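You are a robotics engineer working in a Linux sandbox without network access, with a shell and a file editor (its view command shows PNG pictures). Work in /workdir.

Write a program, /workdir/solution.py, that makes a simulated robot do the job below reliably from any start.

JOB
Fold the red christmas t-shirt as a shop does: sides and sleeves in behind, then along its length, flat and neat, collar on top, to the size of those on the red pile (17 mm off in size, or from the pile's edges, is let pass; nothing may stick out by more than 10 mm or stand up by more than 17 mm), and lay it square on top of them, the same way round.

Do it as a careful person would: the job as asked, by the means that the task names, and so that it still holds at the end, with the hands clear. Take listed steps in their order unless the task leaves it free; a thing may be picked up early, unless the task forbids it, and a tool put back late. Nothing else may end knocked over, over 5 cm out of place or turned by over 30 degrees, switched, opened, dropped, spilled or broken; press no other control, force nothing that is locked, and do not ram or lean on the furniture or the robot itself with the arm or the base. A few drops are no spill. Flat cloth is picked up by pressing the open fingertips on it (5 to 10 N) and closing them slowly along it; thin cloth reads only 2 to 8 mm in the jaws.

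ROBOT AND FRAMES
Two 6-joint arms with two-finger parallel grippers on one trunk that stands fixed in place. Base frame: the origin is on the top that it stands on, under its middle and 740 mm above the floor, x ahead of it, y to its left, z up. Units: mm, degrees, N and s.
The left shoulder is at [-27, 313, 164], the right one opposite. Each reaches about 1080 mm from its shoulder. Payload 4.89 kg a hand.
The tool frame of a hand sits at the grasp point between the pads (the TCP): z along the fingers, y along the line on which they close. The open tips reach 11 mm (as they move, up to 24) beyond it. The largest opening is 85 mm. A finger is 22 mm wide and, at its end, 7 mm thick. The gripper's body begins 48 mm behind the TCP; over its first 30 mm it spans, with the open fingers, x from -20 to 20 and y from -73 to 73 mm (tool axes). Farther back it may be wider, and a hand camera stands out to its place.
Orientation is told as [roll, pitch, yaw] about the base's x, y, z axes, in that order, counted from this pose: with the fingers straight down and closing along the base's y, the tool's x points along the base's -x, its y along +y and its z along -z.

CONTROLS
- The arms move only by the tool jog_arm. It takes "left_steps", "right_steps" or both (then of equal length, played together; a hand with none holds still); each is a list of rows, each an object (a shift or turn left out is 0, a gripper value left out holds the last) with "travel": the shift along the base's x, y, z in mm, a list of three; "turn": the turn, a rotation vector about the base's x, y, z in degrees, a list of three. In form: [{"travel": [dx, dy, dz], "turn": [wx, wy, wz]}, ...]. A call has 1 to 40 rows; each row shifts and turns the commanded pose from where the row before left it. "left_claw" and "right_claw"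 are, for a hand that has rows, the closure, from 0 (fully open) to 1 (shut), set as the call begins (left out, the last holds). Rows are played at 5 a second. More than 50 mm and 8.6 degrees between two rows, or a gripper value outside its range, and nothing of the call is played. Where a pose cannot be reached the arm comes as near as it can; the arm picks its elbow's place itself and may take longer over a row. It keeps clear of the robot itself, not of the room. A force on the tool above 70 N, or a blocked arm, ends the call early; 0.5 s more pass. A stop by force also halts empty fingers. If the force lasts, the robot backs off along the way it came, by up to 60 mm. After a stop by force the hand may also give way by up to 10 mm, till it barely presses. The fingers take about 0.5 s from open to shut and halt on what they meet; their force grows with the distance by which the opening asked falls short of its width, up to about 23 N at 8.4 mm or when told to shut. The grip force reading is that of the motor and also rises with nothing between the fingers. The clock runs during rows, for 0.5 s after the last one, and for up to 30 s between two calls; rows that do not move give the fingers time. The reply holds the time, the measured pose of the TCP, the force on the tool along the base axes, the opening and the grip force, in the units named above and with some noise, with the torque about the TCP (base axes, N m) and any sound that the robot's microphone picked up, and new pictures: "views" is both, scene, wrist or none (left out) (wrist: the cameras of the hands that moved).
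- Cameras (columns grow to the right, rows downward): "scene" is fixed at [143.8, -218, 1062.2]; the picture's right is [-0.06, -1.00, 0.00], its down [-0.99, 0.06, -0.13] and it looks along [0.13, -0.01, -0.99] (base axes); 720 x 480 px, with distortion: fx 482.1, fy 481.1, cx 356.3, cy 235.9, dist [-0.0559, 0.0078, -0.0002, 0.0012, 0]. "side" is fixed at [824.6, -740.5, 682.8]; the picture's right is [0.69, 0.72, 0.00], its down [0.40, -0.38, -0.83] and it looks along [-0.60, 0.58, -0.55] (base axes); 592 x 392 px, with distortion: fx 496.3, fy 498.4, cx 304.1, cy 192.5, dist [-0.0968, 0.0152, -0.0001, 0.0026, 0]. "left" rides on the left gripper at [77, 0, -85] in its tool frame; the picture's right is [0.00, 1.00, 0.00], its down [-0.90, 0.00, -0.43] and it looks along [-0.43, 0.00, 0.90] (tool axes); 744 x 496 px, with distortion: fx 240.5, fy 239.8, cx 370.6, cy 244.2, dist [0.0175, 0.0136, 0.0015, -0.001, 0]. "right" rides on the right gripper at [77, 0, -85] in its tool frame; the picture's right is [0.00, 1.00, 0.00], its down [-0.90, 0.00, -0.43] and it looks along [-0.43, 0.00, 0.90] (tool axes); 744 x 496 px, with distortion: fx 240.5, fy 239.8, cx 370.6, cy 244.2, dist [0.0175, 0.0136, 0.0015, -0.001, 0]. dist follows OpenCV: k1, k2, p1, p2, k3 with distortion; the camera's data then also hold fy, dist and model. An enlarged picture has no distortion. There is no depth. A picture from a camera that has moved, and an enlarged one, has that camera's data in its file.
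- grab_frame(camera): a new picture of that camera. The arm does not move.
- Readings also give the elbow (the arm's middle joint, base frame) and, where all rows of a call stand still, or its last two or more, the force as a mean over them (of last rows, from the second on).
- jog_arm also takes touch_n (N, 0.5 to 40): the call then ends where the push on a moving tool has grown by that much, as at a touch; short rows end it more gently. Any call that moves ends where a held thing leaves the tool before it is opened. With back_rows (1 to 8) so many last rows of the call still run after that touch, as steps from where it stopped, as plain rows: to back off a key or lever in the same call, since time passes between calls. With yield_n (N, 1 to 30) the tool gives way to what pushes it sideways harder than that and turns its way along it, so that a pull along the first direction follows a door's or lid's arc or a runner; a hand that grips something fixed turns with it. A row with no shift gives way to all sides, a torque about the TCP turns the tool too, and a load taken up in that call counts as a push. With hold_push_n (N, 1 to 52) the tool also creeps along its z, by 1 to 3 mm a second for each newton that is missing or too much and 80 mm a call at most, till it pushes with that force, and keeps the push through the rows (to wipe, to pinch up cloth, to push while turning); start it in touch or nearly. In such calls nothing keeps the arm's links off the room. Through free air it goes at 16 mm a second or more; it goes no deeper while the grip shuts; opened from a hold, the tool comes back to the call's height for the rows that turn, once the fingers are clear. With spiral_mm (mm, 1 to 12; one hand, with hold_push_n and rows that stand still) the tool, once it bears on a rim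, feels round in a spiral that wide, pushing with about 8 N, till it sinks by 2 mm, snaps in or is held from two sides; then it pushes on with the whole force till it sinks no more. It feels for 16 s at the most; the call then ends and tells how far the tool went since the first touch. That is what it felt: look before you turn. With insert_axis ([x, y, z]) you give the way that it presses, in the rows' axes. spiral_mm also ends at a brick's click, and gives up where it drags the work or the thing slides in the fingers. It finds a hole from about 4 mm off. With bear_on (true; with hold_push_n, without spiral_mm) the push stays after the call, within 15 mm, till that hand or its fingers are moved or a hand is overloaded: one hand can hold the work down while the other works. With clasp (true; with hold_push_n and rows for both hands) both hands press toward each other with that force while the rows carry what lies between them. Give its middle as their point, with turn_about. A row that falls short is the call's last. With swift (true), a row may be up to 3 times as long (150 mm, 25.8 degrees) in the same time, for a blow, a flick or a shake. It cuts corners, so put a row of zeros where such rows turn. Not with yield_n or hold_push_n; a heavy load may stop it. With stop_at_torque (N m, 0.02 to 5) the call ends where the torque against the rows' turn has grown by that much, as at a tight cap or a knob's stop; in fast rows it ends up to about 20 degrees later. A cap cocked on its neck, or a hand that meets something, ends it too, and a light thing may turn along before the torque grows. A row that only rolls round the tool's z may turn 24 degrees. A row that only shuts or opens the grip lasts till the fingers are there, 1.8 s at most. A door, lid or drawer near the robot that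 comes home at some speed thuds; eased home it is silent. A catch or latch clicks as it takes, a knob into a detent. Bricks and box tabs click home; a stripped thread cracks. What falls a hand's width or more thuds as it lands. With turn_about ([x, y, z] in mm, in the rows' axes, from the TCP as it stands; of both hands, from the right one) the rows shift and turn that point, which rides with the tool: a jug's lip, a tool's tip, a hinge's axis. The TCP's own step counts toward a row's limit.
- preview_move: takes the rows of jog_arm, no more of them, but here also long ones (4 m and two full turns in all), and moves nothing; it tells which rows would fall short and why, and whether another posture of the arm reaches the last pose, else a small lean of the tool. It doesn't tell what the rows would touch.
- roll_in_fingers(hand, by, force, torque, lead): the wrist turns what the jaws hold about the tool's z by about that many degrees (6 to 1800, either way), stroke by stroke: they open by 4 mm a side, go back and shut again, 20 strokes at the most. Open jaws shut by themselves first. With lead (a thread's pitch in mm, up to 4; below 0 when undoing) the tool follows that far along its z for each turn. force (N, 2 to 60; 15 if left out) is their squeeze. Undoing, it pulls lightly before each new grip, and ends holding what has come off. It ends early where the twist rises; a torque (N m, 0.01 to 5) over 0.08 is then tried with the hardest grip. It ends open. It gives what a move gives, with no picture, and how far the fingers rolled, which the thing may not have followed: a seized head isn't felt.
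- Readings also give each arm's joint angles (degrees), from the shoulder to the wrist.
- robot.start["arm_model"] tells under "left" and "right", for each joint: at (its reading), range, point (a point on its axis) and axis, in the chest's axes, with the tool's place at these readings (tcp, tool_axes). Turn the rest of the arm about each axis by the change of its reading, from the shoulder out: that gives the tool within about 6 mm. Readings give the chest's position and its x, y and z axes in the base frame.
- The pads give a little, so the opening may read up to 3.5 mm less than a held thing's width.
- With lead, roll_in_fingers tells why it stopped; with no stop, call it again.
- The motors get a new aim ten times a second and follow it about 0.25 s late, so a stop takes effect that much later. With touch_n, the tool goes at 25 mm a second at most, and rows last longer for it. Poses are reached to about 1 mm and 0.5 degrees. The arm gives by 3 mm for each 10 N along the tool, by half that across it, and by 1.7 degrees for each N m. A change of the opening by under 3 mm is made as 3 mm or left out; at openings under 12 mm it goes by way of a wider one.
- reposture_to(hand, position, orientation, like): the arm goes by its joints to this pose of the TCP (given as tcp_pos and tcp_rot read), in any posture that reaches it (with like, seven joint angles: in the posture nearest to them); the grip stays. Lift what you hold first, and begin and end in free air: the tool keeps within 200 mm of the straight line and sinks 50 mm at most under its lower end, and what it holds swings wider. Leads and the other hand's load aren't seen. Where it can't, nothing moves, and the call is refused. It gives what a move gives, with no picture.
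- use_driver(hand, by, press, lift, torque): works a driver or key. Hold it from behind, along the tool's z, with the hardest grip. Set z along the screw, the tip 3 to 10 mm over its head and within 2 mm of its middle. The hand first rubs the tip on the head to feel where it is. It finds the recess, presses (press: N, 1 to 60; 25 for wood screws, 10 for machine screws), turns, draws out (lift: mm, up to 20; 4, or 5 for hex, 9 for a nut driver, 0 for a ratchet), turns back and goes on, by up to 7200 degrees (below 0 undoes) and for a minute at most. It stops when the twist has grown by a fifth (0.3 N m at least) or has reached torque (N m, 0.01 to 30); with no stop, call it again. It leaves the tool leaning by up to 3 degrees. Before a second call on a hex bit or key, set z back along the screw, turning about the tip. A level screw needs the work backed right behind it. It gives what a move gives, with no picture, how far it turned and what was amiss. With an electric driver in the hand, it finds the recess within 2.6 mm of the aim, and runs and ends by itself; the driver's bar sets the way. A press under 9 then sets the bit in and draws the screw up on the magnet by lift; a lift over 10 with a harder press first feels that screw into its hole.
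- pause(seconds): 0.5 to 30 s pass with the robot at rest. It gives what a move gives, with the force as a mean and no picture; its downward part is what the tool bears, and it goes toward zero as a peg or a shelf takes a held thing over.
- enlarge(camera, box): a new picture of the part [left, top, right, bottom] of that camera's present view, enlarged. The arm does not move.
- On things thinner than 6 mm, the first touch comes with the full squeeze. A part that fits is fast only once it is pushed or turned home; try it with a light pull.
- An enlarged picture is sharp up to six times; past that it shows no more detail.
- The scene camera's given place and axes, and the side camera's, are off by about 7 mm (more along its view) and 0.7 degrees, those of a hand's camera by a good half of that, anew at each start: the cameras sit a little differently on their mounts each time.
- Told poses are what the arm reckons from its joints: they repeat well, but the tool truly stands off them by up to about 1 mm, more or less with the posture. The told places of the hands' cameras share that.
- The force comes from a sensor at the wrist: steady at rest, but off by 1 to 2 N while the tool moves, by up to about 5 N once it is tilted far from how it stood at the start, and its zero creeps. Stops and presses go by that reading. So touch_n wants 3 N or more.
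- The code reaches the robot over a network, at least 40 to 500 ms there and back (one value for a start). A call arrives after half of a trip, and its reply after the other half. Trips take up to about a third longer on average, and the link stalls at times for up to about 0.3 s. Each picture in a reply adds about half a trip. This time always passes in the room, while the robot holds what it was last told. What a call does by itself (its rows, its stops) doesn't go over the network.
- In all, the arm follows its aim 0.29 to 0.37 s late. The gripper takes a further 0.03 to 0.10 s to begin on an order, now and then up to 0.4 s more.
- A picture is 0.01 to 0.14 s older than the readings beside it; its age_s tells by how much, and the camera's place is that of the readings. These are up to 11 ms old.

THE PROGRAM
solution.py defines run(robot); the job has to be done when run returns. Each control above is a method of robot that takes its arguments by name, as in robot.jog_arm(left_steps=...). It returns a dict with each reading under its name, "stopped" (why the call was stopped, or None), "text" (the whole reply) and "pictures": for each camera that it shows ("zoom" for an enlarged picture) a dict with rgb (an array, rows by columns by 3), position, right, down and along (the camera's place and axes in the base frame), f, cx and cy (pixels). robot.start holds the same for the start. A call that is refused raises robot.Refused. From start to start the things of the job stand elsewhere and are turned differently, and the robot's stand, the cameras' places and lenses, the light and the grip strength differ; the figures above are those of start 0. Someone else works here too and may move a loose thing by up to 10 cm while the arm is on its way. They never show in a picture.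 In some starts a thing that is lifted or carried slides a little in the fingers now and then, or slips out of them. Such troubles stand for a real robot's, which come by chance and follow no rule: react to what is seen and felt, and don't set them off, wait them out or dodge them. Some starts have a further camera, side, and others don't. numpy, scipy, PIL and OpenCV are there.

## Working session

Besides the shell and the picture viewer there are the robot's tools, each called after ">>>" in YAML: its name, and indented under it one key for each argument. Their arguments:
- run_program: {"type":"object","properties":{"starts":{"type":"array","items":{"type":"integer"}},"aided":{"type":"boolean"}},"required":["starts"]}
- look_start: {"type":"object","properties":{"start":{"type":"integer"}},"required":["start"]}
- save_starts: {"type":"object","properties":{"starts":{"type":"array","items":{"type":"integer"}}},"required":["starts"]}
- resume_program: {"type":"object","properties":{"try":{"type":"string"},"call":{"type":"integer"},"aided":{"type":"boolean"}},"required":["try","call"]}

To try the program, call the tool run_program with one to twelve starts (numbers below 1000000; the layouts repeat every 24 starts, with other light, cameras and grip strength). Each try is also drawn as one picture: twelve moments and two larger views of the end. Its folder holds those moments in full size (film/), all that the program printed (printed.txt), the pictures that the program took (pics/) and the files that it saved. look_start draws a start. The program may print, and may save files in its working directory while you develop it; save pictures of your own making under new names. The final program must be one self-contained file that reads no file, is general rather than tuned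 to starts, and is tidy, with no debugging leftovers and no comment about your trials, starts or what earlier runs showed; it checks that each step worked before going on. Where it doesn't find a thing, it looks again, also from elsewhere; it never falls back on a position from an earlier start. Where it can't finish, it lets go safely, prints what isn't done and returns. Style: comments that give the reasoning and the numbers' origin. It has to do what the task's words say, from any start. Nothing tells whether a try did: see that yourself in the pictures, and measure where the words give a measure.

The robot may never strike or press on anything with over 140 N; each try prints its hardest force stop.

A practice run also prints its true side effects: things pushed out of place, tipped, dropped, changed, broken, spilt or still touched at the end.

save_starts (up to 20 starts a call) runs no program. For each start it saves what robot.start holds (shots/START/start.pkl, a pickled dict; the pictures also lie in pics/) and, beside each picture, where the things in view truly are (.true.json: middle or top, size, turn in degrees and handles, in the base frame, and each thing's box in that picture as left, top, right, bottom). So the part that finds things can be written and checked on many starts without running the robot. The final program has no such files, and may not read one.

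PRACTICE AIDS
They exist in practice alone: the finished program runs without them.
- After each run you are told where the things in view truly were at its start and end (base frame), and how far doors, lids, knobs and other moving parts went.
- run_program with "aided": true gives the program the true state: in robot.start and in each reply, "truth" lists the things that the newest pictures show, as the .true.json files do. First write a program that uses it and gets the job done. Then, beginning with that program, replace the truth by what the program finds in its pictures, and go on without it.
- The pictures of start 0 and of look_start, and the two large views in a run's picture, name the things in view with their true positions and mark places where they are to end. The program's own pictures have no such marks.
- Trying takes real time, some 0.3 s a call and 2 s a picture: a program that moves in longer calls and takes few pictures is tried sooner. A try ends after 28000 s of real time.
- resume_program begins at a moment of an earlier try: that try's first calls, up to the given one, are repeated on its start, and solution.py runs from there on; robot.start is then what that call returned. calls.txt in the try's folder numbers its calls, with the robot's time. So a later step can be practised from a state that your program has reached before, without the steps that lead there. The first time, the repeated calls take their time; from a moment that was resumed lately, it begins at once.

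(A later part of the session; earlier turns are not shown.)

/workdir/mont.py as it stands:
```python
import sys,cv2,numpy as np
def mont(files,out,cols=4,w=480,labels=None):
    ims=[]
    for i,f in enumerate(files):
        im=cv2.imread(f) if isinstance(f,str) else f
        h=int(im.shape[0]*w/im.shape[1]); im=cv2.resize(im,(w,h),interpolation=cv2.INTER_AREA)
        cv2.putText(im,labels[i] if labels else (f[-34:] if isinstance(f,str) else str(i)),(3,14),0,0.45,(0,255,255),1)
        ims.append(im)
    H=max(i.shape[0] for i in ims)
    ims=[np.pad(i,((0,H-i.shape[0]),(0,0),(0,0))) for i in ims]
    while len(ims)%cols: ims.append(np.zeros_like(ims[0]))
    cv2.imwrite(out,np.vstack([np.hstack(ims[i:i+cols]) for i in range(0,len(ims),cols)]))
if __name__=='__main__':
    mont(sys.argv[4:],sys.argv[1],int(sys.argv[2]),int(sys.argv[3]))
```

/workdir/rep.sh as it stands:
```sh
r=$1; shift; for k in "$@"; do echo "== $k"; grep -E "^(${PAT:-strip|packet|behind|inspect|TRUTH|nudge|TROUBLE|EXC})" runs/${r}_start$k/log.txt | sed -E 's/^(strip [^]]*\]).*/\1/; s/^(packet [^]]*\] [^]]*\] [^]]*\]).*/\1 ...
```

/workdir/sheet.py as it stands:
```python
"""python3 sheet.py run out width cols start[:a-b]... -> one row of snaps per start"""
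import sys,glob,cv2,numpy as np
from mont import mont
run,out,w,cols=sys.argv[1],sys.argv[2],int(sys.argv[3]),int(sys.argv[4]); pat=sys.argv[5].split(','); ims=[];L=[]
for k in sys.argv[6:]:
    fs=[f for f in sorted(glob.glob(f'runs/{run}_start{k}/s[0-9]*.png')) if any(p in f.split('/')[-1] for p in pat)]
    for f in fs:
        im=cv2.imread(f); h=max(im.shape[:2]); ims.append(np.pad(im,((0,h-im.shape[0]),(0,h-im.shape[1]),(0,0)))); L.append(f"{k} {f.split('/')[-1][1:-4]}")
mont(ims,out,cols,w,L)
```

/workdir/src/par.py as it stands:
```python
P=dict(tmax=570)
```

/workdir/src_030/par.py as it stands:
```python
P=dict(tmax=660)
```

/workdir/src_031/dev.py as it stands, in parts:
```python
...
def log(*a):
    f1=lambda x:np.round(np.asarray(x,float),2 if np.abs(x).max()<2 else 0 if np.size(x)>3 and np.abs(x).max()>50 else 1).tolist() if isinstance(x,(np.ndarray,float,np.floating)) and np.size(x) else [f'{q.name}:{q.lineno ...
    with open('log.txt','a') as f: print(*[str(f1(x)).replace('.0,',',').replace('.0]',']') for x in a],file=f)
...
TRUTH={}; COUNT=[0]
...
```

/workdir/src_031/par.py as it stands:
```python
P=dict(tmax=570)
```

View /workdir/v/m.png

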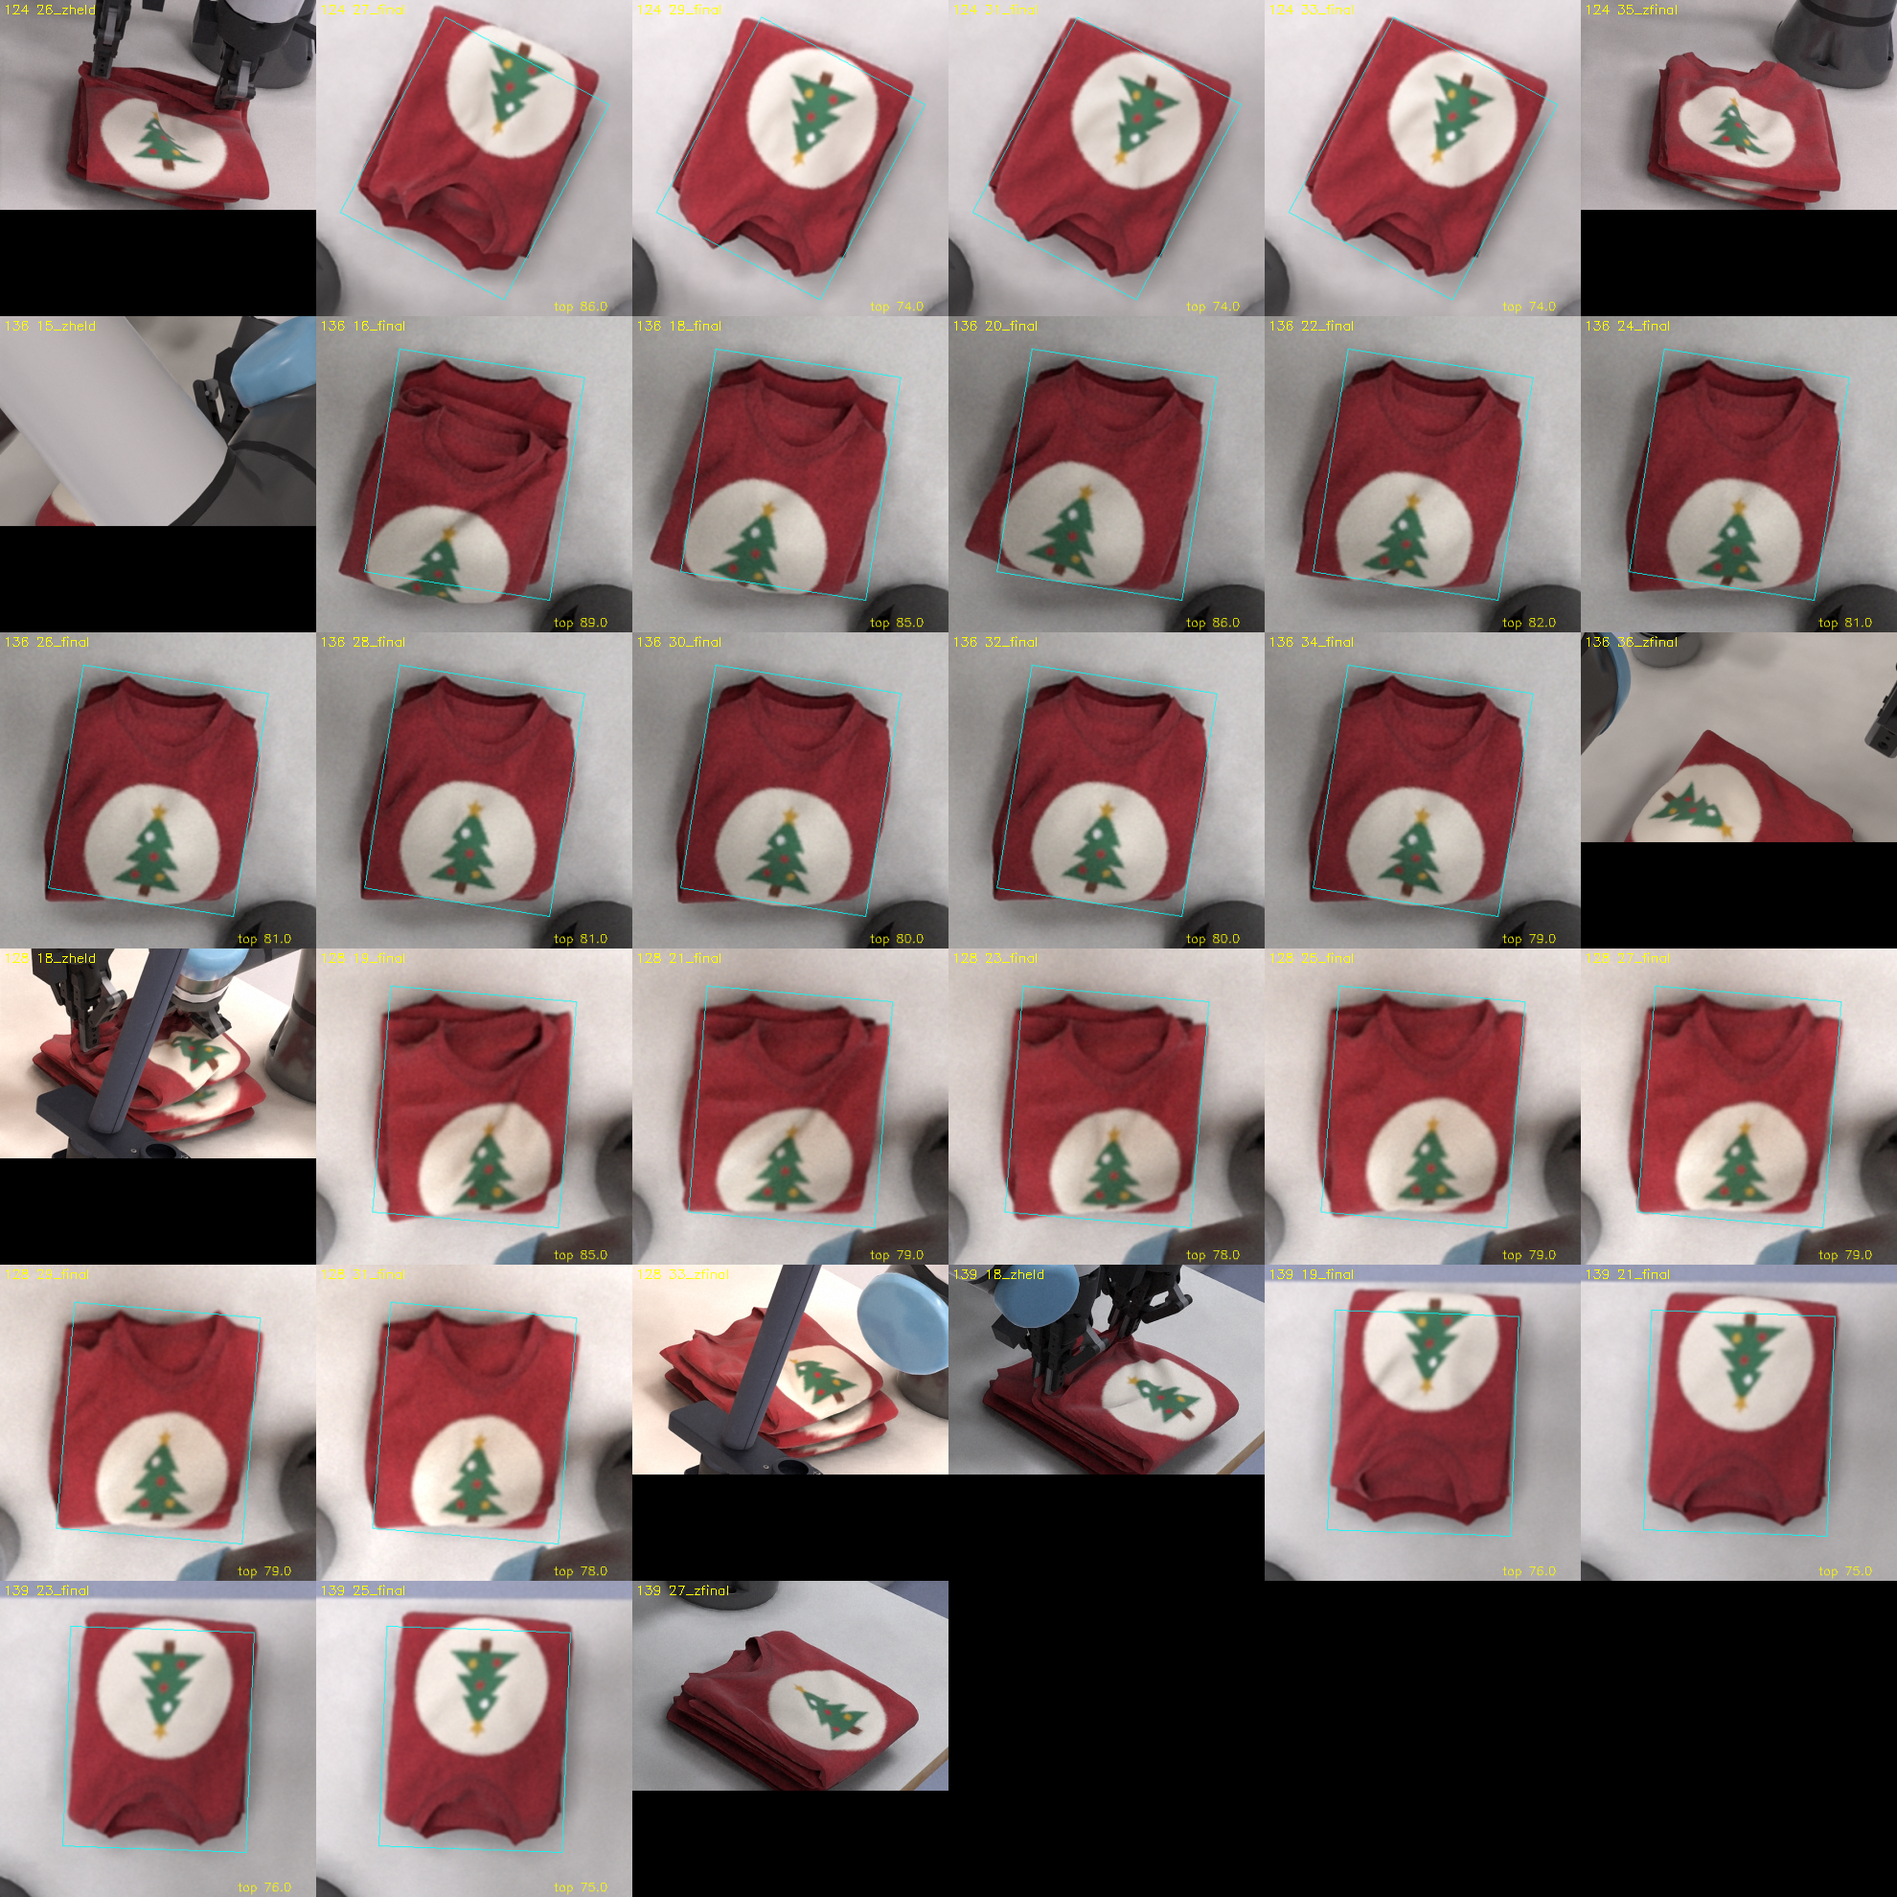

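```bash
cd /workdir && PAT="strip|packet|behind|aside|drag|inspect|TRUTH|TROUBLE|EXC|RESULT|carry" sh rep.sh 031 130 143 134 140 120 137 142 125 | cut -c1-200
```

```text
== 130
strip [182.8, 439]
packet [184.3, 230.6] [-92, 89.3] 0.98 [-92.3, 86.4]
packet [185.3, 231.1] [-91.8, 91.8] 0.98 [-91.6, 87.2]
carry 19 14 0 134 [[0, -7], [20, -8]] [[-11, 40], [-37, -19]] [[-10, 37], [-33, -19]] [[-13, 35], [-39, -25]] [[-12, 37], [-40, -25]] [-65, 85, -64, 9
behind [8, 7.2] [7.6, 6.8] 66
aside -15.0
inspect [11.2, 24, 9.6, -0] [[33, -87.5]] 20.0
TRUTH corners [[-74, -125], [87, -100], [89, 98], [-104, 62]] thick 42.0 neck [35.5, 85.2]
drag [0, 17.5] [0, 40]
inspect [10.7, 12.4, 11.2, 5] [[32.6, -61]] 19.6
TRUTH corners [[-73, -106], [88, -85], [94, 120], [-102, 67]] thick 38.0 neck [37.5, 111.1]
drag [32.6, -76] [-28, -0]
inspect [14, -1.1, 18.8, 0.1] [[11.7, -66.4]] 4.8
TRUTH corners [[-98, -91], [53, -105], [106, 98], [-98, 80]] thick 36.0 neck [49.5, 99.4]
drag [11.7, -81.4] [-21, 0]
inspect [31.9, -4.1, 19.4, 0.3] [[-2.1, -69.4]] 17.9
TRUTH corners [[-116, -84], [34, -110], [109, 82], [-95, 89]] thick 35.0 neck [53.5, 91.7]
drag [-2.1, -84.4] [22.5, 0]
inspect [17, 0.7, 19.5, -0.7] [[11.3, -73]] 9.3
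TRUTH corners [[-100, -94], [52, -106], [109, 87], [-100, 84]] thick 37.0 neck [52.6, 92.2]
drag [11.3, -88] [-20.3, 0]
== 143
strip [181.5, 428.6]
packet [185, 232.4] [-89.2, 90.6] 1.0 [-83.3, 88]
carry 19 14 0 12 [[7, -8], [-4, -8]] [[-1, -19], [2, 33]] [[-1, -19], [1, 31]] [[-2, -19], [1, 28]] [[-2, -18], [0, 25]] [72, 72, 72, 72]
behind [6.8, 8.3] [6, 7.5] 66
aside -0.03
== 134
strip [193.7, 444.8]
packet [198.6, 223.4] [-97.2, 98.9] 0.95 [-96.8, 96.2]
TROUBLE the packet is not of the pile's size ['attempt:19
== 140
strip [181.3, 434.9]
packet [204.1, 230.1] [-99.8, 101.8] 0.78 [-90.8, 82]
TROUBLE the packet is not of the pile's size ['attempt:19
strip [185.1, 435.9]
packet [188.2, 230.6] [-90.1, 94.1] 1.0 [-86.6, 92.5]
carry 19 14 0 29 [[-10, -8], [9, -8]] [[-9, 23], [-13, 42]] [[-7, 19], [-6, 36]] [[-6, 12], [-3, 27]] [[-6, 7], [-1, 19]] [103, 111, 106, 110]
== 120
strip [190.5, 445.5]
packet [186, 226.7] [-93, 90.1] 1.0 [-95.8, 94.9]
carry 19 14 0 63 [[1, -8], [0, -8]] [[-19, -23], [-13, -34]] [[-32, -25], [-23, -41]] [[-46, -13], [-33, -43]] [[-39, -5], [-25, -31]] [-64, 116, -64,
behind [8.4, 8.1] [7.2, 7.2] 58
aside -28.4
inspect [18, 10.1, 10.1, -0.4] [[-12.5, -77.6]] 8.6
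TRUTH corners [[-105, -92], [66, -114], [70, 88], [-76, 107]] thick 44.0 neck [21.6, 76.2]
drag [0, 27.4] [0, 28.7]
inspect [17.5, 6.6, 9.4, 12] [[-11.4, -62.6]] 3.5
TRUTH corners [[-105, -86], [56, -118], [95, 67], [-79, 107]] thick 37.0 neck [22.8, 90.1]
drag [-11.4, -77.6] [20.6, -0]
inspect [7.6, 6.3, 11.2, 7.9] [[-0.5, -63.7]] -2.8
TRUTH corners [[-97, -93], [71, -112], [99, 68], [-79, 104]] thick 33.0 neck [24.2, 88.3]
drag [0, 41.3] [0, 12.7]
inspect [8.4, 3.3, 13.1, 14] [[-1.8, -57.5]] -0.02
TRUTH corners [[-99, -91], [71, -107], [78, 96], [-80, 105]] thick 34.0 neck [24.5, 96]
drag [0, -85] [0, 0]
drag [0, -82] [0, 0]
inspect [8.5, 8.6, 10.9, 11.4] [[-2.2, -61.5]] -2.6
TRUTH corners [[-98, -92], [69, -115], [99, 70], [-80, 105]] thick 32.0 neck [25.5, 93.3]
RESULT -2.6
== 137
strip [182.9, 443.4]
packet [185.1, 231.9] [-90.7, 91.7] 1.0 [-91.1, 91.3]
carry 19 14 0 26 [[-9, -9], [9, -7]] [[-2, 19], [-9, -23]] [[-4, 16], [-13, -24]] [[-10, 12], [-29, -28]] [[-11, 9], [-33, -28]] [89, 94, 92, 94]
behind [8.4, 8.8] [8.4, 7.9] 66
aside -8.6
inspect [1, 5.3, 4.7, 13.7] [[12.6, -46.4]] -0.31
TRUTH corners [[-89, -98], [86, -80], [73, 119], [-93, 75]] thick 43.0 neck [-8.7, 100.6]
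drag [12.6, -61.4] [-22.7, -16.6]
inspect [4.5, 7.1, 2.3, 4.3] [[1.1, -57]] -6.9
TRUTH corners [[-91, -104], [81, -88], [79, 108], [-93, 75]] thick 41.0 neck [-5, 95.4]
drag [0, -85] [0, 0]
drag [0, -82] [0, 0]
inspect [4.3, 8.6, 2.6, 3.6] [[2.8, -56.3]] -5.4
TRUTH corners [[-90, -104], [81, -88], [79, 108], [-93, 75]] thick 41.0 neck [-5, 95.4]
RESULT -5.4
== 142
strip [188.3, 440.6]
packet [186.3, 232.3] [-90.7, 92.1] 1.0 [-95.7, 91.5]
carry 19 14 0 25 [[-12, -10], [7, -5]] [[-2, 1], [-5, -27]] [[-4, 0], [-9, -30]] [[-8, 0], [-23, -35]] [[-10, 0], [-33, -35]] [76, 76, 76, 76]
behind [8.7, 8.1] [8.1, 7.2] 66
aside -6.5
inspect [11.3, 0.9, 5.6, -1] [[-0.7, -55.6]] -0.9
TRUTH corners [[73, -90], [86, 101], [-92, 88], [-99, -95]] thick 38.0 neck [7.1, 97.1]
drag [0, -85] [0, 0]
drag [0, -82] [0, 0]
inspect [11.3, 2.6, 4.6, -0.6] [[-3.3, -59.3]] -2.6
TRUTH corners [[73, -94], [88, 96], [-92, 88], [-98, -97]] thick 38.0 neck [8.1, 97.4]
RESULT -2.6
== 125
strip [182.2, 437]
packet [186, 228.1] [-92.4, 92.9] 0.95 [-89.3, 85.4]
carry 19 14 0 78 [[-13, -6], [11, -6]] [[-20, 60], [-26, 51]] [[-13, 49], [-15, 42]] [[-10, 38], [-13, 31]] [[-7, 28], [-12, 24]] [-66, 115, -65, 116]
behind [8.6, 8.2] [7.4, 7] 66
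aside -14.6
inspect [-3, 11.6, 2.6, -1.4] [[17.4, -91.9]] 22.9
TRUTH corners [[-84, -109], [85, -99], [77, 75], [-81, 71]] thick 46.0 neck [13.2, 63.6]
drag [0, 13.1] [0, 45]
inspect [-4, 10.4, 3.3, -1.9] [[18.7, -66.5]] 5.7
TRUTH corners [[-82, -100], [88, -85], [79, 98], [-78, 82]] thick 43.0 neck [14.2, 97.6]
drag [18.7, -81.5] [-28, 0]
inspect [16.5, 5.4, -2.3, -2.2] [[-0.1, -68]] 2.5
TRUTH corners [[-106, -93], [69, -98], [83, 90], [-78, 89]] thick 38.0 neck [16.5, 93.2]
drag [-0.1, -83] [18.9, 0]
inspect [12.1, 5.5, -2.3, -2.3] [[9.6, -68.1]] -0.39
TRUTH corners [[-99, -98], [75, -98], [82, 91], [-77, 89]] thick 38.0 neck [16.5, 93.2]
drag [0, 36.9] [0, 17.7]
inspect [13, 1.4, -2.3, 3.7] [[8.3, -59.3]] -0.97
TRUTH corners [[-100, -94], [75, -93], [67, 111], [-80, 94]] thick 37.0 neck [16.9, 100.8]
drag [0, -85] [0, 0]
drag [0, -82] [0, 0]
inspect [12.1, 2.3, -1.8, 2.4] [[8.7, -60]] -1.85
TRUTH corners [[-101, -94], [75, -95], [82, 92], [-79, 94]] thick 36.0 neck [16.9, 100.8]
RESULT -1.85
```

```bash
cd /workdir && cat > t31.py <<'EOF'
import sys,glob,re,ast,numpy as np
for run in sys.argv[1:]:
  for d in sorted(glob.glob(f'runs/{run}_start*')):
    k=int(d.split('start')[-1]); L=open(d+'/log.txt').read().split('\n')
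    carry=None; pk=None; aside=None; beh=None; strip=None
    for i,l in enumerate(L):
        s=l.strip()
        m=re.search(r'\b(carry|packet|aside|inspect|behind|strip|TRUTH|holds) (.*)',s)
        if not m or 'TROUBLE' in s: continue
        key,rest=m.groups()
        if key=='carry': carry=rest
        if key=='packet': pk=rest
        if key=='strip': strip=rest
        if key=='aside': aside=rest
        if key=='behind': beh=rest
        if key=='inspect' and carry:
            ls=re.findall(r'\[\[.*?\]\]',carry); ls=[np.array(ast.literal_eval(x)) for x in ls]
            yaws=re.findall(r'\[[^\[\]]*\]$',carry)
            print(run,k,'L%d'%(k%24),'pk',pk[:15],'lean6',ls[1].ravel(),'7',ls[2].ravel(),'9',ls[4].ravel(),'yaw',yaws[0] if yaws else '','gap',beh.split()[-1],'as',aside,'|',rest)
            carry=None
EOF
python3 t31.py 029 030 031 | sed 's/  */ /g' | cut -c1-250; sed -n 1,3p runs/031_start143/log.txt | cut -c1-200; grep -n "early" src_029/g_stack.py src_030/g_stack.py | cut -c1-200;  grep -n "138\|endw" src_029/g_stack.py src_029/par.py| cut -c1-200
```

```text
   __init__/look 8.5 | [305,237,386,90,10,16] F[-1,0,0] 85.3/0 | [340,-567,260,0,1,0] F[1,0,0] 85.3/0
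    T [[224, 184, 1], [199, 246, 1], [183, 285, 5], [262, 110, 1]] [225, 307, 1] 0.24 73.0
   __init__/look 13.9 | [340,567,260,90,0,0] F[0,0,0] 85.3/0 | [307,-237,385,-90,9,-16] F[0,0,1] 85.3/0
src_029/g_stack.py:68:        early = 35 * max(-pile.axis[0], 0)
src_029/g_stack.py:70:                for w, z, give in ((-18 - early, 195, ALOFT), (-14 - early, 138, TOUCHING), (26 - early / 2, 120, TOUCHING),
src_030/g_stack.py:51:    def early(self):
src_030/g_stack.py:76:        early = self.early()
src_030/g_stack.py:78:                for w, z, give in ((-18 - early, 195, ALOFT), (-14 - early, 138, TOUCHING), (26 - early / 2, 120, TOUCHING),
src_030/g_stack.py:130:        back = min(1.5 * np.mean(leans @ pile.axis) + self.early(), 0)
src_029/g_stack.py:70:                for w, z, give in ((-18 - early, 195, ALOFT), (-14 - early, 138, TOUCHING), (26 - early / 2, 120, TOUCHING),
src_029/g_stack.py:71:                                   (76, 80, ALOFT), (P["endw"], 22, HOLDING))]
src_029/par.py:3: pleast=5.0,hleast=3.3,aside=1.0,endw=120,treew=-52,drags=5,gain=1.2,turn=0.4)Traceback (most recent call last):
  File "/workdir/t31.py", line 19, in <module>
    print(run,k,'L%d'%(k%24),'pk',pk[:15],'lean6',ls[1].ravel(),'7',ls[2].ravel(),'9',ls[4].ravel(),'yaw',yaws[0] if yaws else '','gap',beh.split()[-1],'as',aside,'|',rest)
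                                                  ~~^^^
IndexError: list index out of range
```

```bash
cd /workdir && python3 sheet.py 031 v/m.png 400 5 zfinal,zheld 137 142 125 120 130; cut -c1-150 runs/031_start143/log.txt | grep -v "fold_in" | head -70
```

```text
   __init__/look 8.5 | [305,237,386,90,10,16] F[-1,0,0] 85.3/0 | [340,-567,260,0,1,0] F[1,0,0] 85.3/0
    T [[224, 184, 1], [199, 246, 1], [183, 285, 5], [262, 110, 1]] [225, 307, 1] 0.24 73.0
   __init__/look 13.9 | [340,567,260,90,0,0] F[0,0,0] 85.3/0 | [307,-237,385,-90,9,-16] F[0,0,1] 85.3/0
    T [[224, 184, 1], [199, 246, 1], [183, 285, 5], [262, 110, 1]] [225, 307, 1] 0.24 73.0
end 654.0 0.02
   calibrate/look 19.6 | [250,53,321,90,6,9] F[0,0,0] 85.3/0 | [340,-567,260,-90,0,0] F[0,1,0] 85.3/0
    T [[224, 184, 1], [199, 246, 1], [183, 285, 5], [262, 110, 1]] [225, 307, 1] 0.24 73.0
   calibrate/look 24.6 | [254,79,220,0,15,0] F[-1,0,0] 85.3/0 | [340,-567,260,-90,0,0] F[0,0,0] 85.3/0
    T [[224, 184, 1], [199, 246, 1], [183, 285, 5], [262, 110, 1]] [225, 307, 1] 0.24 73.0
   calibrate/look 27.9 | [254,-121,220,0,15,0] F[-1,1,-1] 85.3/0 | [340,-567,260,-90,0,0] F[0,0,0] 85.3/0
    T [[224, 184, 1], [199, 246, 1], [183, 285, 5], [262, 110, 1]] [225, 307, 1] 0.24 73.0
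   calibrate/look 33.4 | [220,-129,320,-90,0,-15] F[0,1,0] 85.3/0 | [342,-566,260,-90,0,0] F[0,0,0] 85.3/0
    T [[224, 184, 1], [199, 246, 1], [183, 285, 5], [262, 110, 1]] [225, 307, 1] 0.24 73.0
   calibrate/look 39.5 | [341,567,260,-90,6,-2] F[0,1,0] 85.3/0 | [267,-91,321,-90,9,-8] F[0,-1,0] 85.3/0
    T [[224, 184, 1], [199, 246, 1], [183, 285, 5], [262, 110, 1]] [225, 307, 1] 0.24 73.0
   calibrate/look 44.6 | [340,567,260,-90,0,0] F[0,0,0] 85.3/0 | [254,79,220,0,15,0] F[1,0,0] 85.3/0
    T [[224, 184, 1], [199, 246, 1], [183, 285, 5], [262, 110, 1]] [225, 307, 1] 0.24 73.0
   calibrate/look 48.0 | [340,567,260,-90,0,0] F[1,0,0] 85.3/0 | [254,-121,220,0,15,0] F[0,0,0] 85.3/0
    T [[224, 184, 1], [199, 246, 1], [183, 285, 5], [262, 110, 1]] [225, 307, 1] 0.24 73.0
   calibrate/look 53.1 | [340,567,260,-90,0,0] F[1,1,0] 85.3/0 | [220,87,320,90,0,15] F[1,0,-1] 85.3/0
    T [[224, 184, 1], [199, 246, 1], [183, 285, 5], [262, 110, 1]] [225, 307, 1] 0.24 73.0
calib 8 [211, -101, 32, 0, 1, -3, -0, 0, -0, 1, 1, 1, -0, 0, -0] [0.22, 0.06, -0.19, 0.18, -0.02, -0.33, 0.06, 0.17, 0.3, -0.41, -0.11, 0.08, -0.09, 0
   measure_pile/look 58.2 | [340,567,260,-90,0,0] F[1,1,0] 85.3/0 | [376,-120,300,0,15,0] F[0,0,-1] 85.3/0
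    T [[224, 184, 1], [199, 246, 1], [183, 285, 5], [262, 110, 1]] [225, 307, 1] 0.24 73.0
pile [265.2, -119.5] -108.4 [179.6, 220.2] 32.2 [210.2, -101.1] [0, -58]
snap 1 pile top 73.0
layouts [330, 32.5] [0.17, 0.98]
   shirt/look 63.4 | [376,110,380,0,15,0] F[-1,0,-1] 85.3/0 | [340,-567,260,0,0,0] F[1,0,-1] 85.3/0
    T [[224, 184, 1], [199, 246, 1], [183, 285, 5], [262, 110, 1]] [225, 307, 1] 0.24 73.0
snap 2 shirt top 73.0
ready? 0.04 0.19 [-125.5, 122.3] 31.1 False
spread 0.19 False False False []
choice 8.5 [0]
tip [188.7, 329] [0.26, -0.97]
   pinch/press 71.3 | [192,317,8,-153,26,4] F[-1,0,0] 40.3/0 | [340,-567,260,0,0,0] F[1,0,-1] 85.3/0
    T [[224, 184, 1], [199, 246, 1], [183, 284, 3], [262, 110, 1]] [228, 314, 8] 0.24 72.0
   pinch/press 72.5 | [192,317,6,-153,26,4] F[-2,0,5] 40.3/0 | [340,-567,260,0,0,0] F[1,0,0] 85.3/0
    T [[224, 184, 1], [199, 246, 1], [183, 284, 3], [262, 110, 1]] [228, 315, 9] 0.24 72.0
   pinch/press 73.7 | [192,317,5,-153,26,4] F[-3,-2,10] 40.8/1 | [340,-567,260,0,0,0] F[1,0,-1] 85.3/0
    T [[224, 184, 1], [199, 246, 1], [183, 284, 3], [262, 110, 1]] [229, 315, 10] 0.24 72.0
   lay_by_tail/pinch 75.6 | [192,317,4,-153,26,4] F[-3,1,7] 2.1/38 | [340,-567,260,0,0,0] F[1,1,-1] 85.3/0
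    T [[224, 184, 1], [199, 246, 1], [181, 284, 4], [262, 111, 1]] [219, 324, 12] 0.24 70.0
   spread/lay_by_tail 82.9 | [380,501,260,-90,2,0] F[0,0,-1] 1.6/38 | [340,-567,260,0,0,0] F[1,0,0] 85.3/0
    T [[430, 246, 12], [333, 235, 5], [436, 491, 48], [349, 526, 10]] [379, 521, 266] 0.26 275.0
   find_tail/look 88.2 | [380,501,260,-90,2,0] F[0,0,-1] 1.6/37 | [452,161,280,0,15,0] F[0,0,0] 85.3/0
    T [[430, 246, 12], [333, 235, 5], [438, 490, 49], [349, 526, 10]] [379, 521, 266] 0.26 275.0
snap 3 tail top 275.0
tail [327.6, 216.3] [0.6, 0.8]
choice 0.18 [1]
   pinch/press 93.4 | [380,500,260,-90,2,0] F[0,0,0] 1.6/38 | [332,222,-1,-37,0,0] F[1,0,7] 32.5/1
    T [[430, 246, 12], [333, 235, 2], [438, 490, 49], [349, 526, 10]] [379, 521, 266] 0.26 275.0
   lay_by_tail/pinch 95.2 | [380,500,260,-90,2,0] F[0,0,0] 1.6/38 | [332,222,0,-37,0,0] F[2,2,6] 2.9/8
    T [[431, 246, 13], [328, 228, 1], [435, 488, 48], [349, 526, 10]] [379, 521, 266] 0.27 275.0
   hang/follow 98.9 | [400,400,380,-90,0,0] F[0,0,-1] 1.6/38 | [400,31,380,-90,0,0] F[0,1,-1] 2.9/8
    T [[447, 40, 204], [400, 38, 373], [450, 319, 184], [383, 355, 134]] [400, 421, 386] 0.25 394.0
   hang/stretch 102.7 | [400,486,380,-90,0,0] F[0,-2,-1] 1.6/38 | [400,-54,380,-90,0,0] F[1,2,0] 2.9/8
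    T [[430, 69, 197], [410, 16, 332], [432, 300, 229], [381, 348, 160]] [400, 473, 385] 0.25 394.0
span 473.5
   lay_towards_robot/follow 107.9 | [258,366,22,-90,11,6] F[-1,0,0] 1.6/38 | [258,66,22,-90,0,0] F[0,0,0] 2.9/8
    T [[413, 66, 2], [280, 36, 16], [398, 309, 5], [411, 349, 1]] [254, 386, 29] 0.43 47.0
laid 272.6 510.0 109.7
apex [442.8, 122.6] [[258, 366], [258, 66]]
   lay_by_tail/release 109.8 | [258,366,22,-90,11,6] F[-1,0,0] 1.6/38 | [258,66,22,-90,0,0] F[0,0,0] 24.7/0
    T [[413, 67, 2], [286, 35, 15], [398, 309, 5], [411, 349, 1]] [254, 386, 29] 0.43 47.0
   lay_by_tail/release 112.0 | [258,366,22,-90,11,6] F[-1,0,0] 1.6/38 | [258,66,72,-90,0,0] F[0,0,-1] 24.7/0
    T [[413, 67, 2], [281, 32, 13], [398, 309, 5], [411, 349, 1]] [254, 385, 29] 0.43 47.0
   shirt/look 116.7 | [258,366,22,-90,11,6] F[-1,0,0] 1.6/38 | [461,195,373,0,12,-5] F[0,0,0] 85.3/0
    T [[413, 67, 2], [281, 32, 13], [398, 309, 5], [411, 349, 1]] [254, 386, 29] 0.43 47.0
snap 4 shirt top 47.0
ready? 0.13 0.19 [225.7, 439.2] -88.1 False
```

```bash
cd /workdir && sed -i 's/            yaws=re.findall/            if len(ls)<5: print(run,k,"L%d"%(k%24),"pk",pk[:15],carry[-90:],"as",aside,"|",rest); carry=None; continue\n            yaws=re.findall/' t31.py && python3 t31.py 029 030 031 | sed 's/  */ /g' | cut -c1-230; cat rep.sh
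```

```text
029 72 L0 pk top 38.0 80.0 | [91,280,67,-63,30,-25] F[4,-2,2] 7.8/31 | [149,146,66,117,26,-23] F[-1,4,-1] 7.0/30 as -21.7 | [0.7, 29.5, 6.7, -6] [[-6.1, -102.4]] [-6.1, -50.4]
029 73 L1 pk top 36.0 374.3 | [153,245,67,-66,29,-7] F[2,-1,2] 7.9/19 | [213,115,62,114,1,0] F[0,2,1] 8.5/16 as -5.1 | [4, 33.2, 11.8, -6.2] [[5.9, -101.6]] [5.9, -49.6]
029 74 L2 pk top 39.0 378.8 | [263,246,67,-93,8,-3] F[0,-2,2] 7.3/29 | [244,109,66,87,0,0] F[2,2,0] 6.3/30 as -0.4 | [1.7, 31.1, 13, -5.5] [[10.1, -106.3]] [10.1, -54.3]
029 77 L5 pk top 42.0 360.3 | [187,-164,72,-64,19,20] F[0,1,3] 6.5/20 | [256,-276,73,116,14,22] F[-3,0,1] 6.8/15 as -14.8 | [-0.9, 31, -2.6, -1.4] [[13.3, -109.3]] [13.3, -57.3]
029 80 L8 pk top 41.0 312.2 | [166,-137,71,85,3,10] F[-1,-1,0] 7.5/32 | [152,-282,77,85,-31,32] F[2,-1,0] 7.2/34 as -6.8 | [4.6, 13.4, 7.1, -1.4] [[-1.3, -78.6]] [-1.3, -26.6]
029 83 L11 pk top 38.0 57.1 | [196,-132,68,97,15,11] F[-1,-2,1] 7.1/35 | [224,-279,75,97,-38,32] F[-4,4,5] 6.9/18 as -14.5 | [14.3, 14.3, 2.7, -1.8] [[-0.3, -91.9]] [-0.3, -39.9]
029 86 L14 pk top 38.0 1.8 | [244,-197,70,106,20,17] F[2,-2,1] 7.3/30 | [282,-341,71,107,33,20] F[-1,1,-3] 7.3/22 as -18.0 | [7.2, 26.6, 3.2, -0.9] [[-5.1, -105.4]] [-5.1, -53.4]
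029 91 L19 pk top 50.0 435.0 | [289,290,64,-94,4,-1] F[0,0,2] 6.8/9 | [281,152,64,86,0,0] F[1,1,1] 5.6/25 as -0.13 | [10.9, 34.1, 6, -6.6] [[-23.1, -100.6]] [-23.1, -48.6]
030 101 L5 pk top 36.0 45.1 | [204,-151,67,-64,10,16] F[0,-1,1] 6.7/27 | [271,-263,68,116,14,18] F[-1,1,1] 7.2/27 as -14.9 0.0 | [3.7, 20.5, -3.3, -2.1] [[-1.1, -95.8]] 27.8
030 102 L6 pk top 39.0 310.9 | [281,441,69,-89,8,-12] F[2,-2,1] 6.5/20 | [277,289,67,91,14,-3] F[2,1,0] 6.5/34 as -2.0 0.0 | [13.7, 19.5, 2.4, -3.3] [[-9.4, -74.4]] 6.4
030 104 L8 pk top 35.0 383.8 | [172,-131,67,85,3,8] F[-1,-1,2] 7.5/32 | [175,-286,74,85,-34,33] F[-4,0,1] 6.0/23 as -7.4 -23.8 | [4.1, 21.1, 11.1, -1.1] [[25.3, -64.5]] 13.3
030 109 L13 pk top 36.0 353.4 | [175,-98,65,-71,0,1] F[0,-2,1] 7.7/26 | [234,-229,68,109,16,14] F[-2,0,0] 6.7/15 as -7.5 0.0 | [7.4, 20.8, -2.2, -1.2] [[3.2, -95.1]] 27.1
030 110 L14 pk top 35.0 359.8 | [267,-192,67,106,19,17] F[0,-2,0] 6.5/25 | [296,-334,67,106,34,17] F[1,1,2] 6.8/33 as -16.9 0.0 | [6.7, 25.3, 3.3, -1.8] [[-9.4, -101.3]] 33.3
030 112 L16 pk top 34.0 363.9 | [305,-206,66,-99,31,9] F[-2,0,-1] 6.1/12 | [286,-359,65,81,18,16] F[-4,1,2] 7.7/22 as -40.5 0.0 | [19.3, 4.4, 2.1, -1.5] [[-0.6, -86.9]] 21.6
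030 117 L21 pk top 38.0 339.4 | [240,278,68,102,16,1] F[1,0,0] 6.4/35 | [270,131,67,102,-2,-2] F[0,1,0] 7.2/36 as -0.44 0.0 | [3, 14, 10.1, -6.2] [[-4.7, -81.6]] 13.6
030 96 L0 pk top 35.0 354.5 | [70,273,74,-64,22,-33] F[1,-2,1] 6.9/23 | [133,143,74,116,39,-14] F[-1,2,0] 7.1/27 as -27.7 -17.1 | [12.4, 9.9, 9.2, 5.3] [[-14.1, -80.3]] 12.3
030 99 L3 pk top 36.0 362.0 | [95,251,68,-63,34,-15] F[2,-3,2] 7.5/23 | [162,124,66,117,26,-13] F[0,4,1] 7.5/21 as -14.9 0.0 | [3, 8.5, 8.9, -6.7] [[-3.9, -75.7]] 7.7
031 120 L0 pk top 40.0 362.0 | [65,273,76,-64,22,-34] F[1,-1,0] 7.2/8 | [138,142,75,116,39,-9] F[-2,0,-1] 7.2/32 as -28.4 | [18, 10.1, 10.1, -0.4] [[-12.5, -77.6]] 8.6
031 124 L4 pk top 40.0 486.1 | [228,264,65,-118,14,-8] F[0,-3,1] 8.4/21 | [153,148,64,62,0,-1] F[2,1,0] 4.8/24 as -0.47 | [3.1, 25.8, 17.6, -6.2] [[2.6, -86.7]] 17.7
031 125 L5 pk top 40.0 363.6 | [201,-150,68,-64,22,19] F[0,0,1] 7.0/12 | [277,-269,69,116,16,21] F[-2,2,1] 6.6/26 as -14.6 | [-3, 11.6, 2.6, -1.4] [[17.4, -91.9]] 22.9
031 128 L8 pk top 38.0 346.0 | [172,-133,67,85,3,8] F[1,-2,1] 6.8/20 | [178,-288,75,85,-35,34] F[-3,3,1] 6.5/30 as -7.7 | [11.4, 10.6, 5.7, -1.3] [[19.2, -66.9]] 6.2
031 130 L10 pk top 40.0 36.2 | [103,-132,71,-64,31,30] F[2,-5,1] 7.2/26 | [190,-250,75,117,-41,26] F[0,2,0] 6.8/20 as -15.0 | [11.2, 24, 9.6, -0] [[33, -87.5]] 20.0
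031 136 L16 pk top 38.0 338.7 | [304,-215,72,81,2,42] F[0,-2,1] 6.0/17 | [288,-345,70,81,44,7] F[0,4,1] 6.5/18 as -63.0 | [29.3, 12.2, -0.6, -1.9] [[-23.8, -99.4]] 30.4
031 137 L17 pk top 40.0 391.2 | [124,-134,63,95,9,12] F[-1,0,2] 7.9/19 | [149,-281,69,95,-31,31] F[-4,-1,4] 7.9/21 as -8.6 | [1, 5.3, 4.7, 13.7] [[12.6, -46.4]] -0.31
031 139 L19 pk top 47.0 369.7 | [267,292,65,-92,10,-2] F[0,-2,1] 6.1/14 | [269,148,64,88,0,0] F[1,2,2] 7.0/20 as -0.9 | [5.9, 25.5, 2.4, -6] [[-5.7, -87.3]] 18.3
031 142 L22 pk top 36.0 379.7 | [170,-157,68,76,4,10] F[-1,-1,1] 8.1/11 | [144,-304,76,76,-26,41] F[-1,2,2] 7.2/16 as -6.5 | [11.3, 0.9, 5.6, -1] [[-0.7, -55.6]] -0.9
r=$1; shift; for k in "$@"; do echo "== $k"; grep -E "^(${PAT:-strip|packet|behind|inspect|TRUTH|nudge|TROUBLE|EXC})" runs/${r}_start$k/log.txt | sed -E 's/^(strip [^]]*\]).*/\1/; s/^(packet [^]]*\] [^]]*\] [^]]*\]).*/\1/; s/ pile err.*//; s/^(TROUBLE.{50}).*/\1/' | cut -c1-150; done
```

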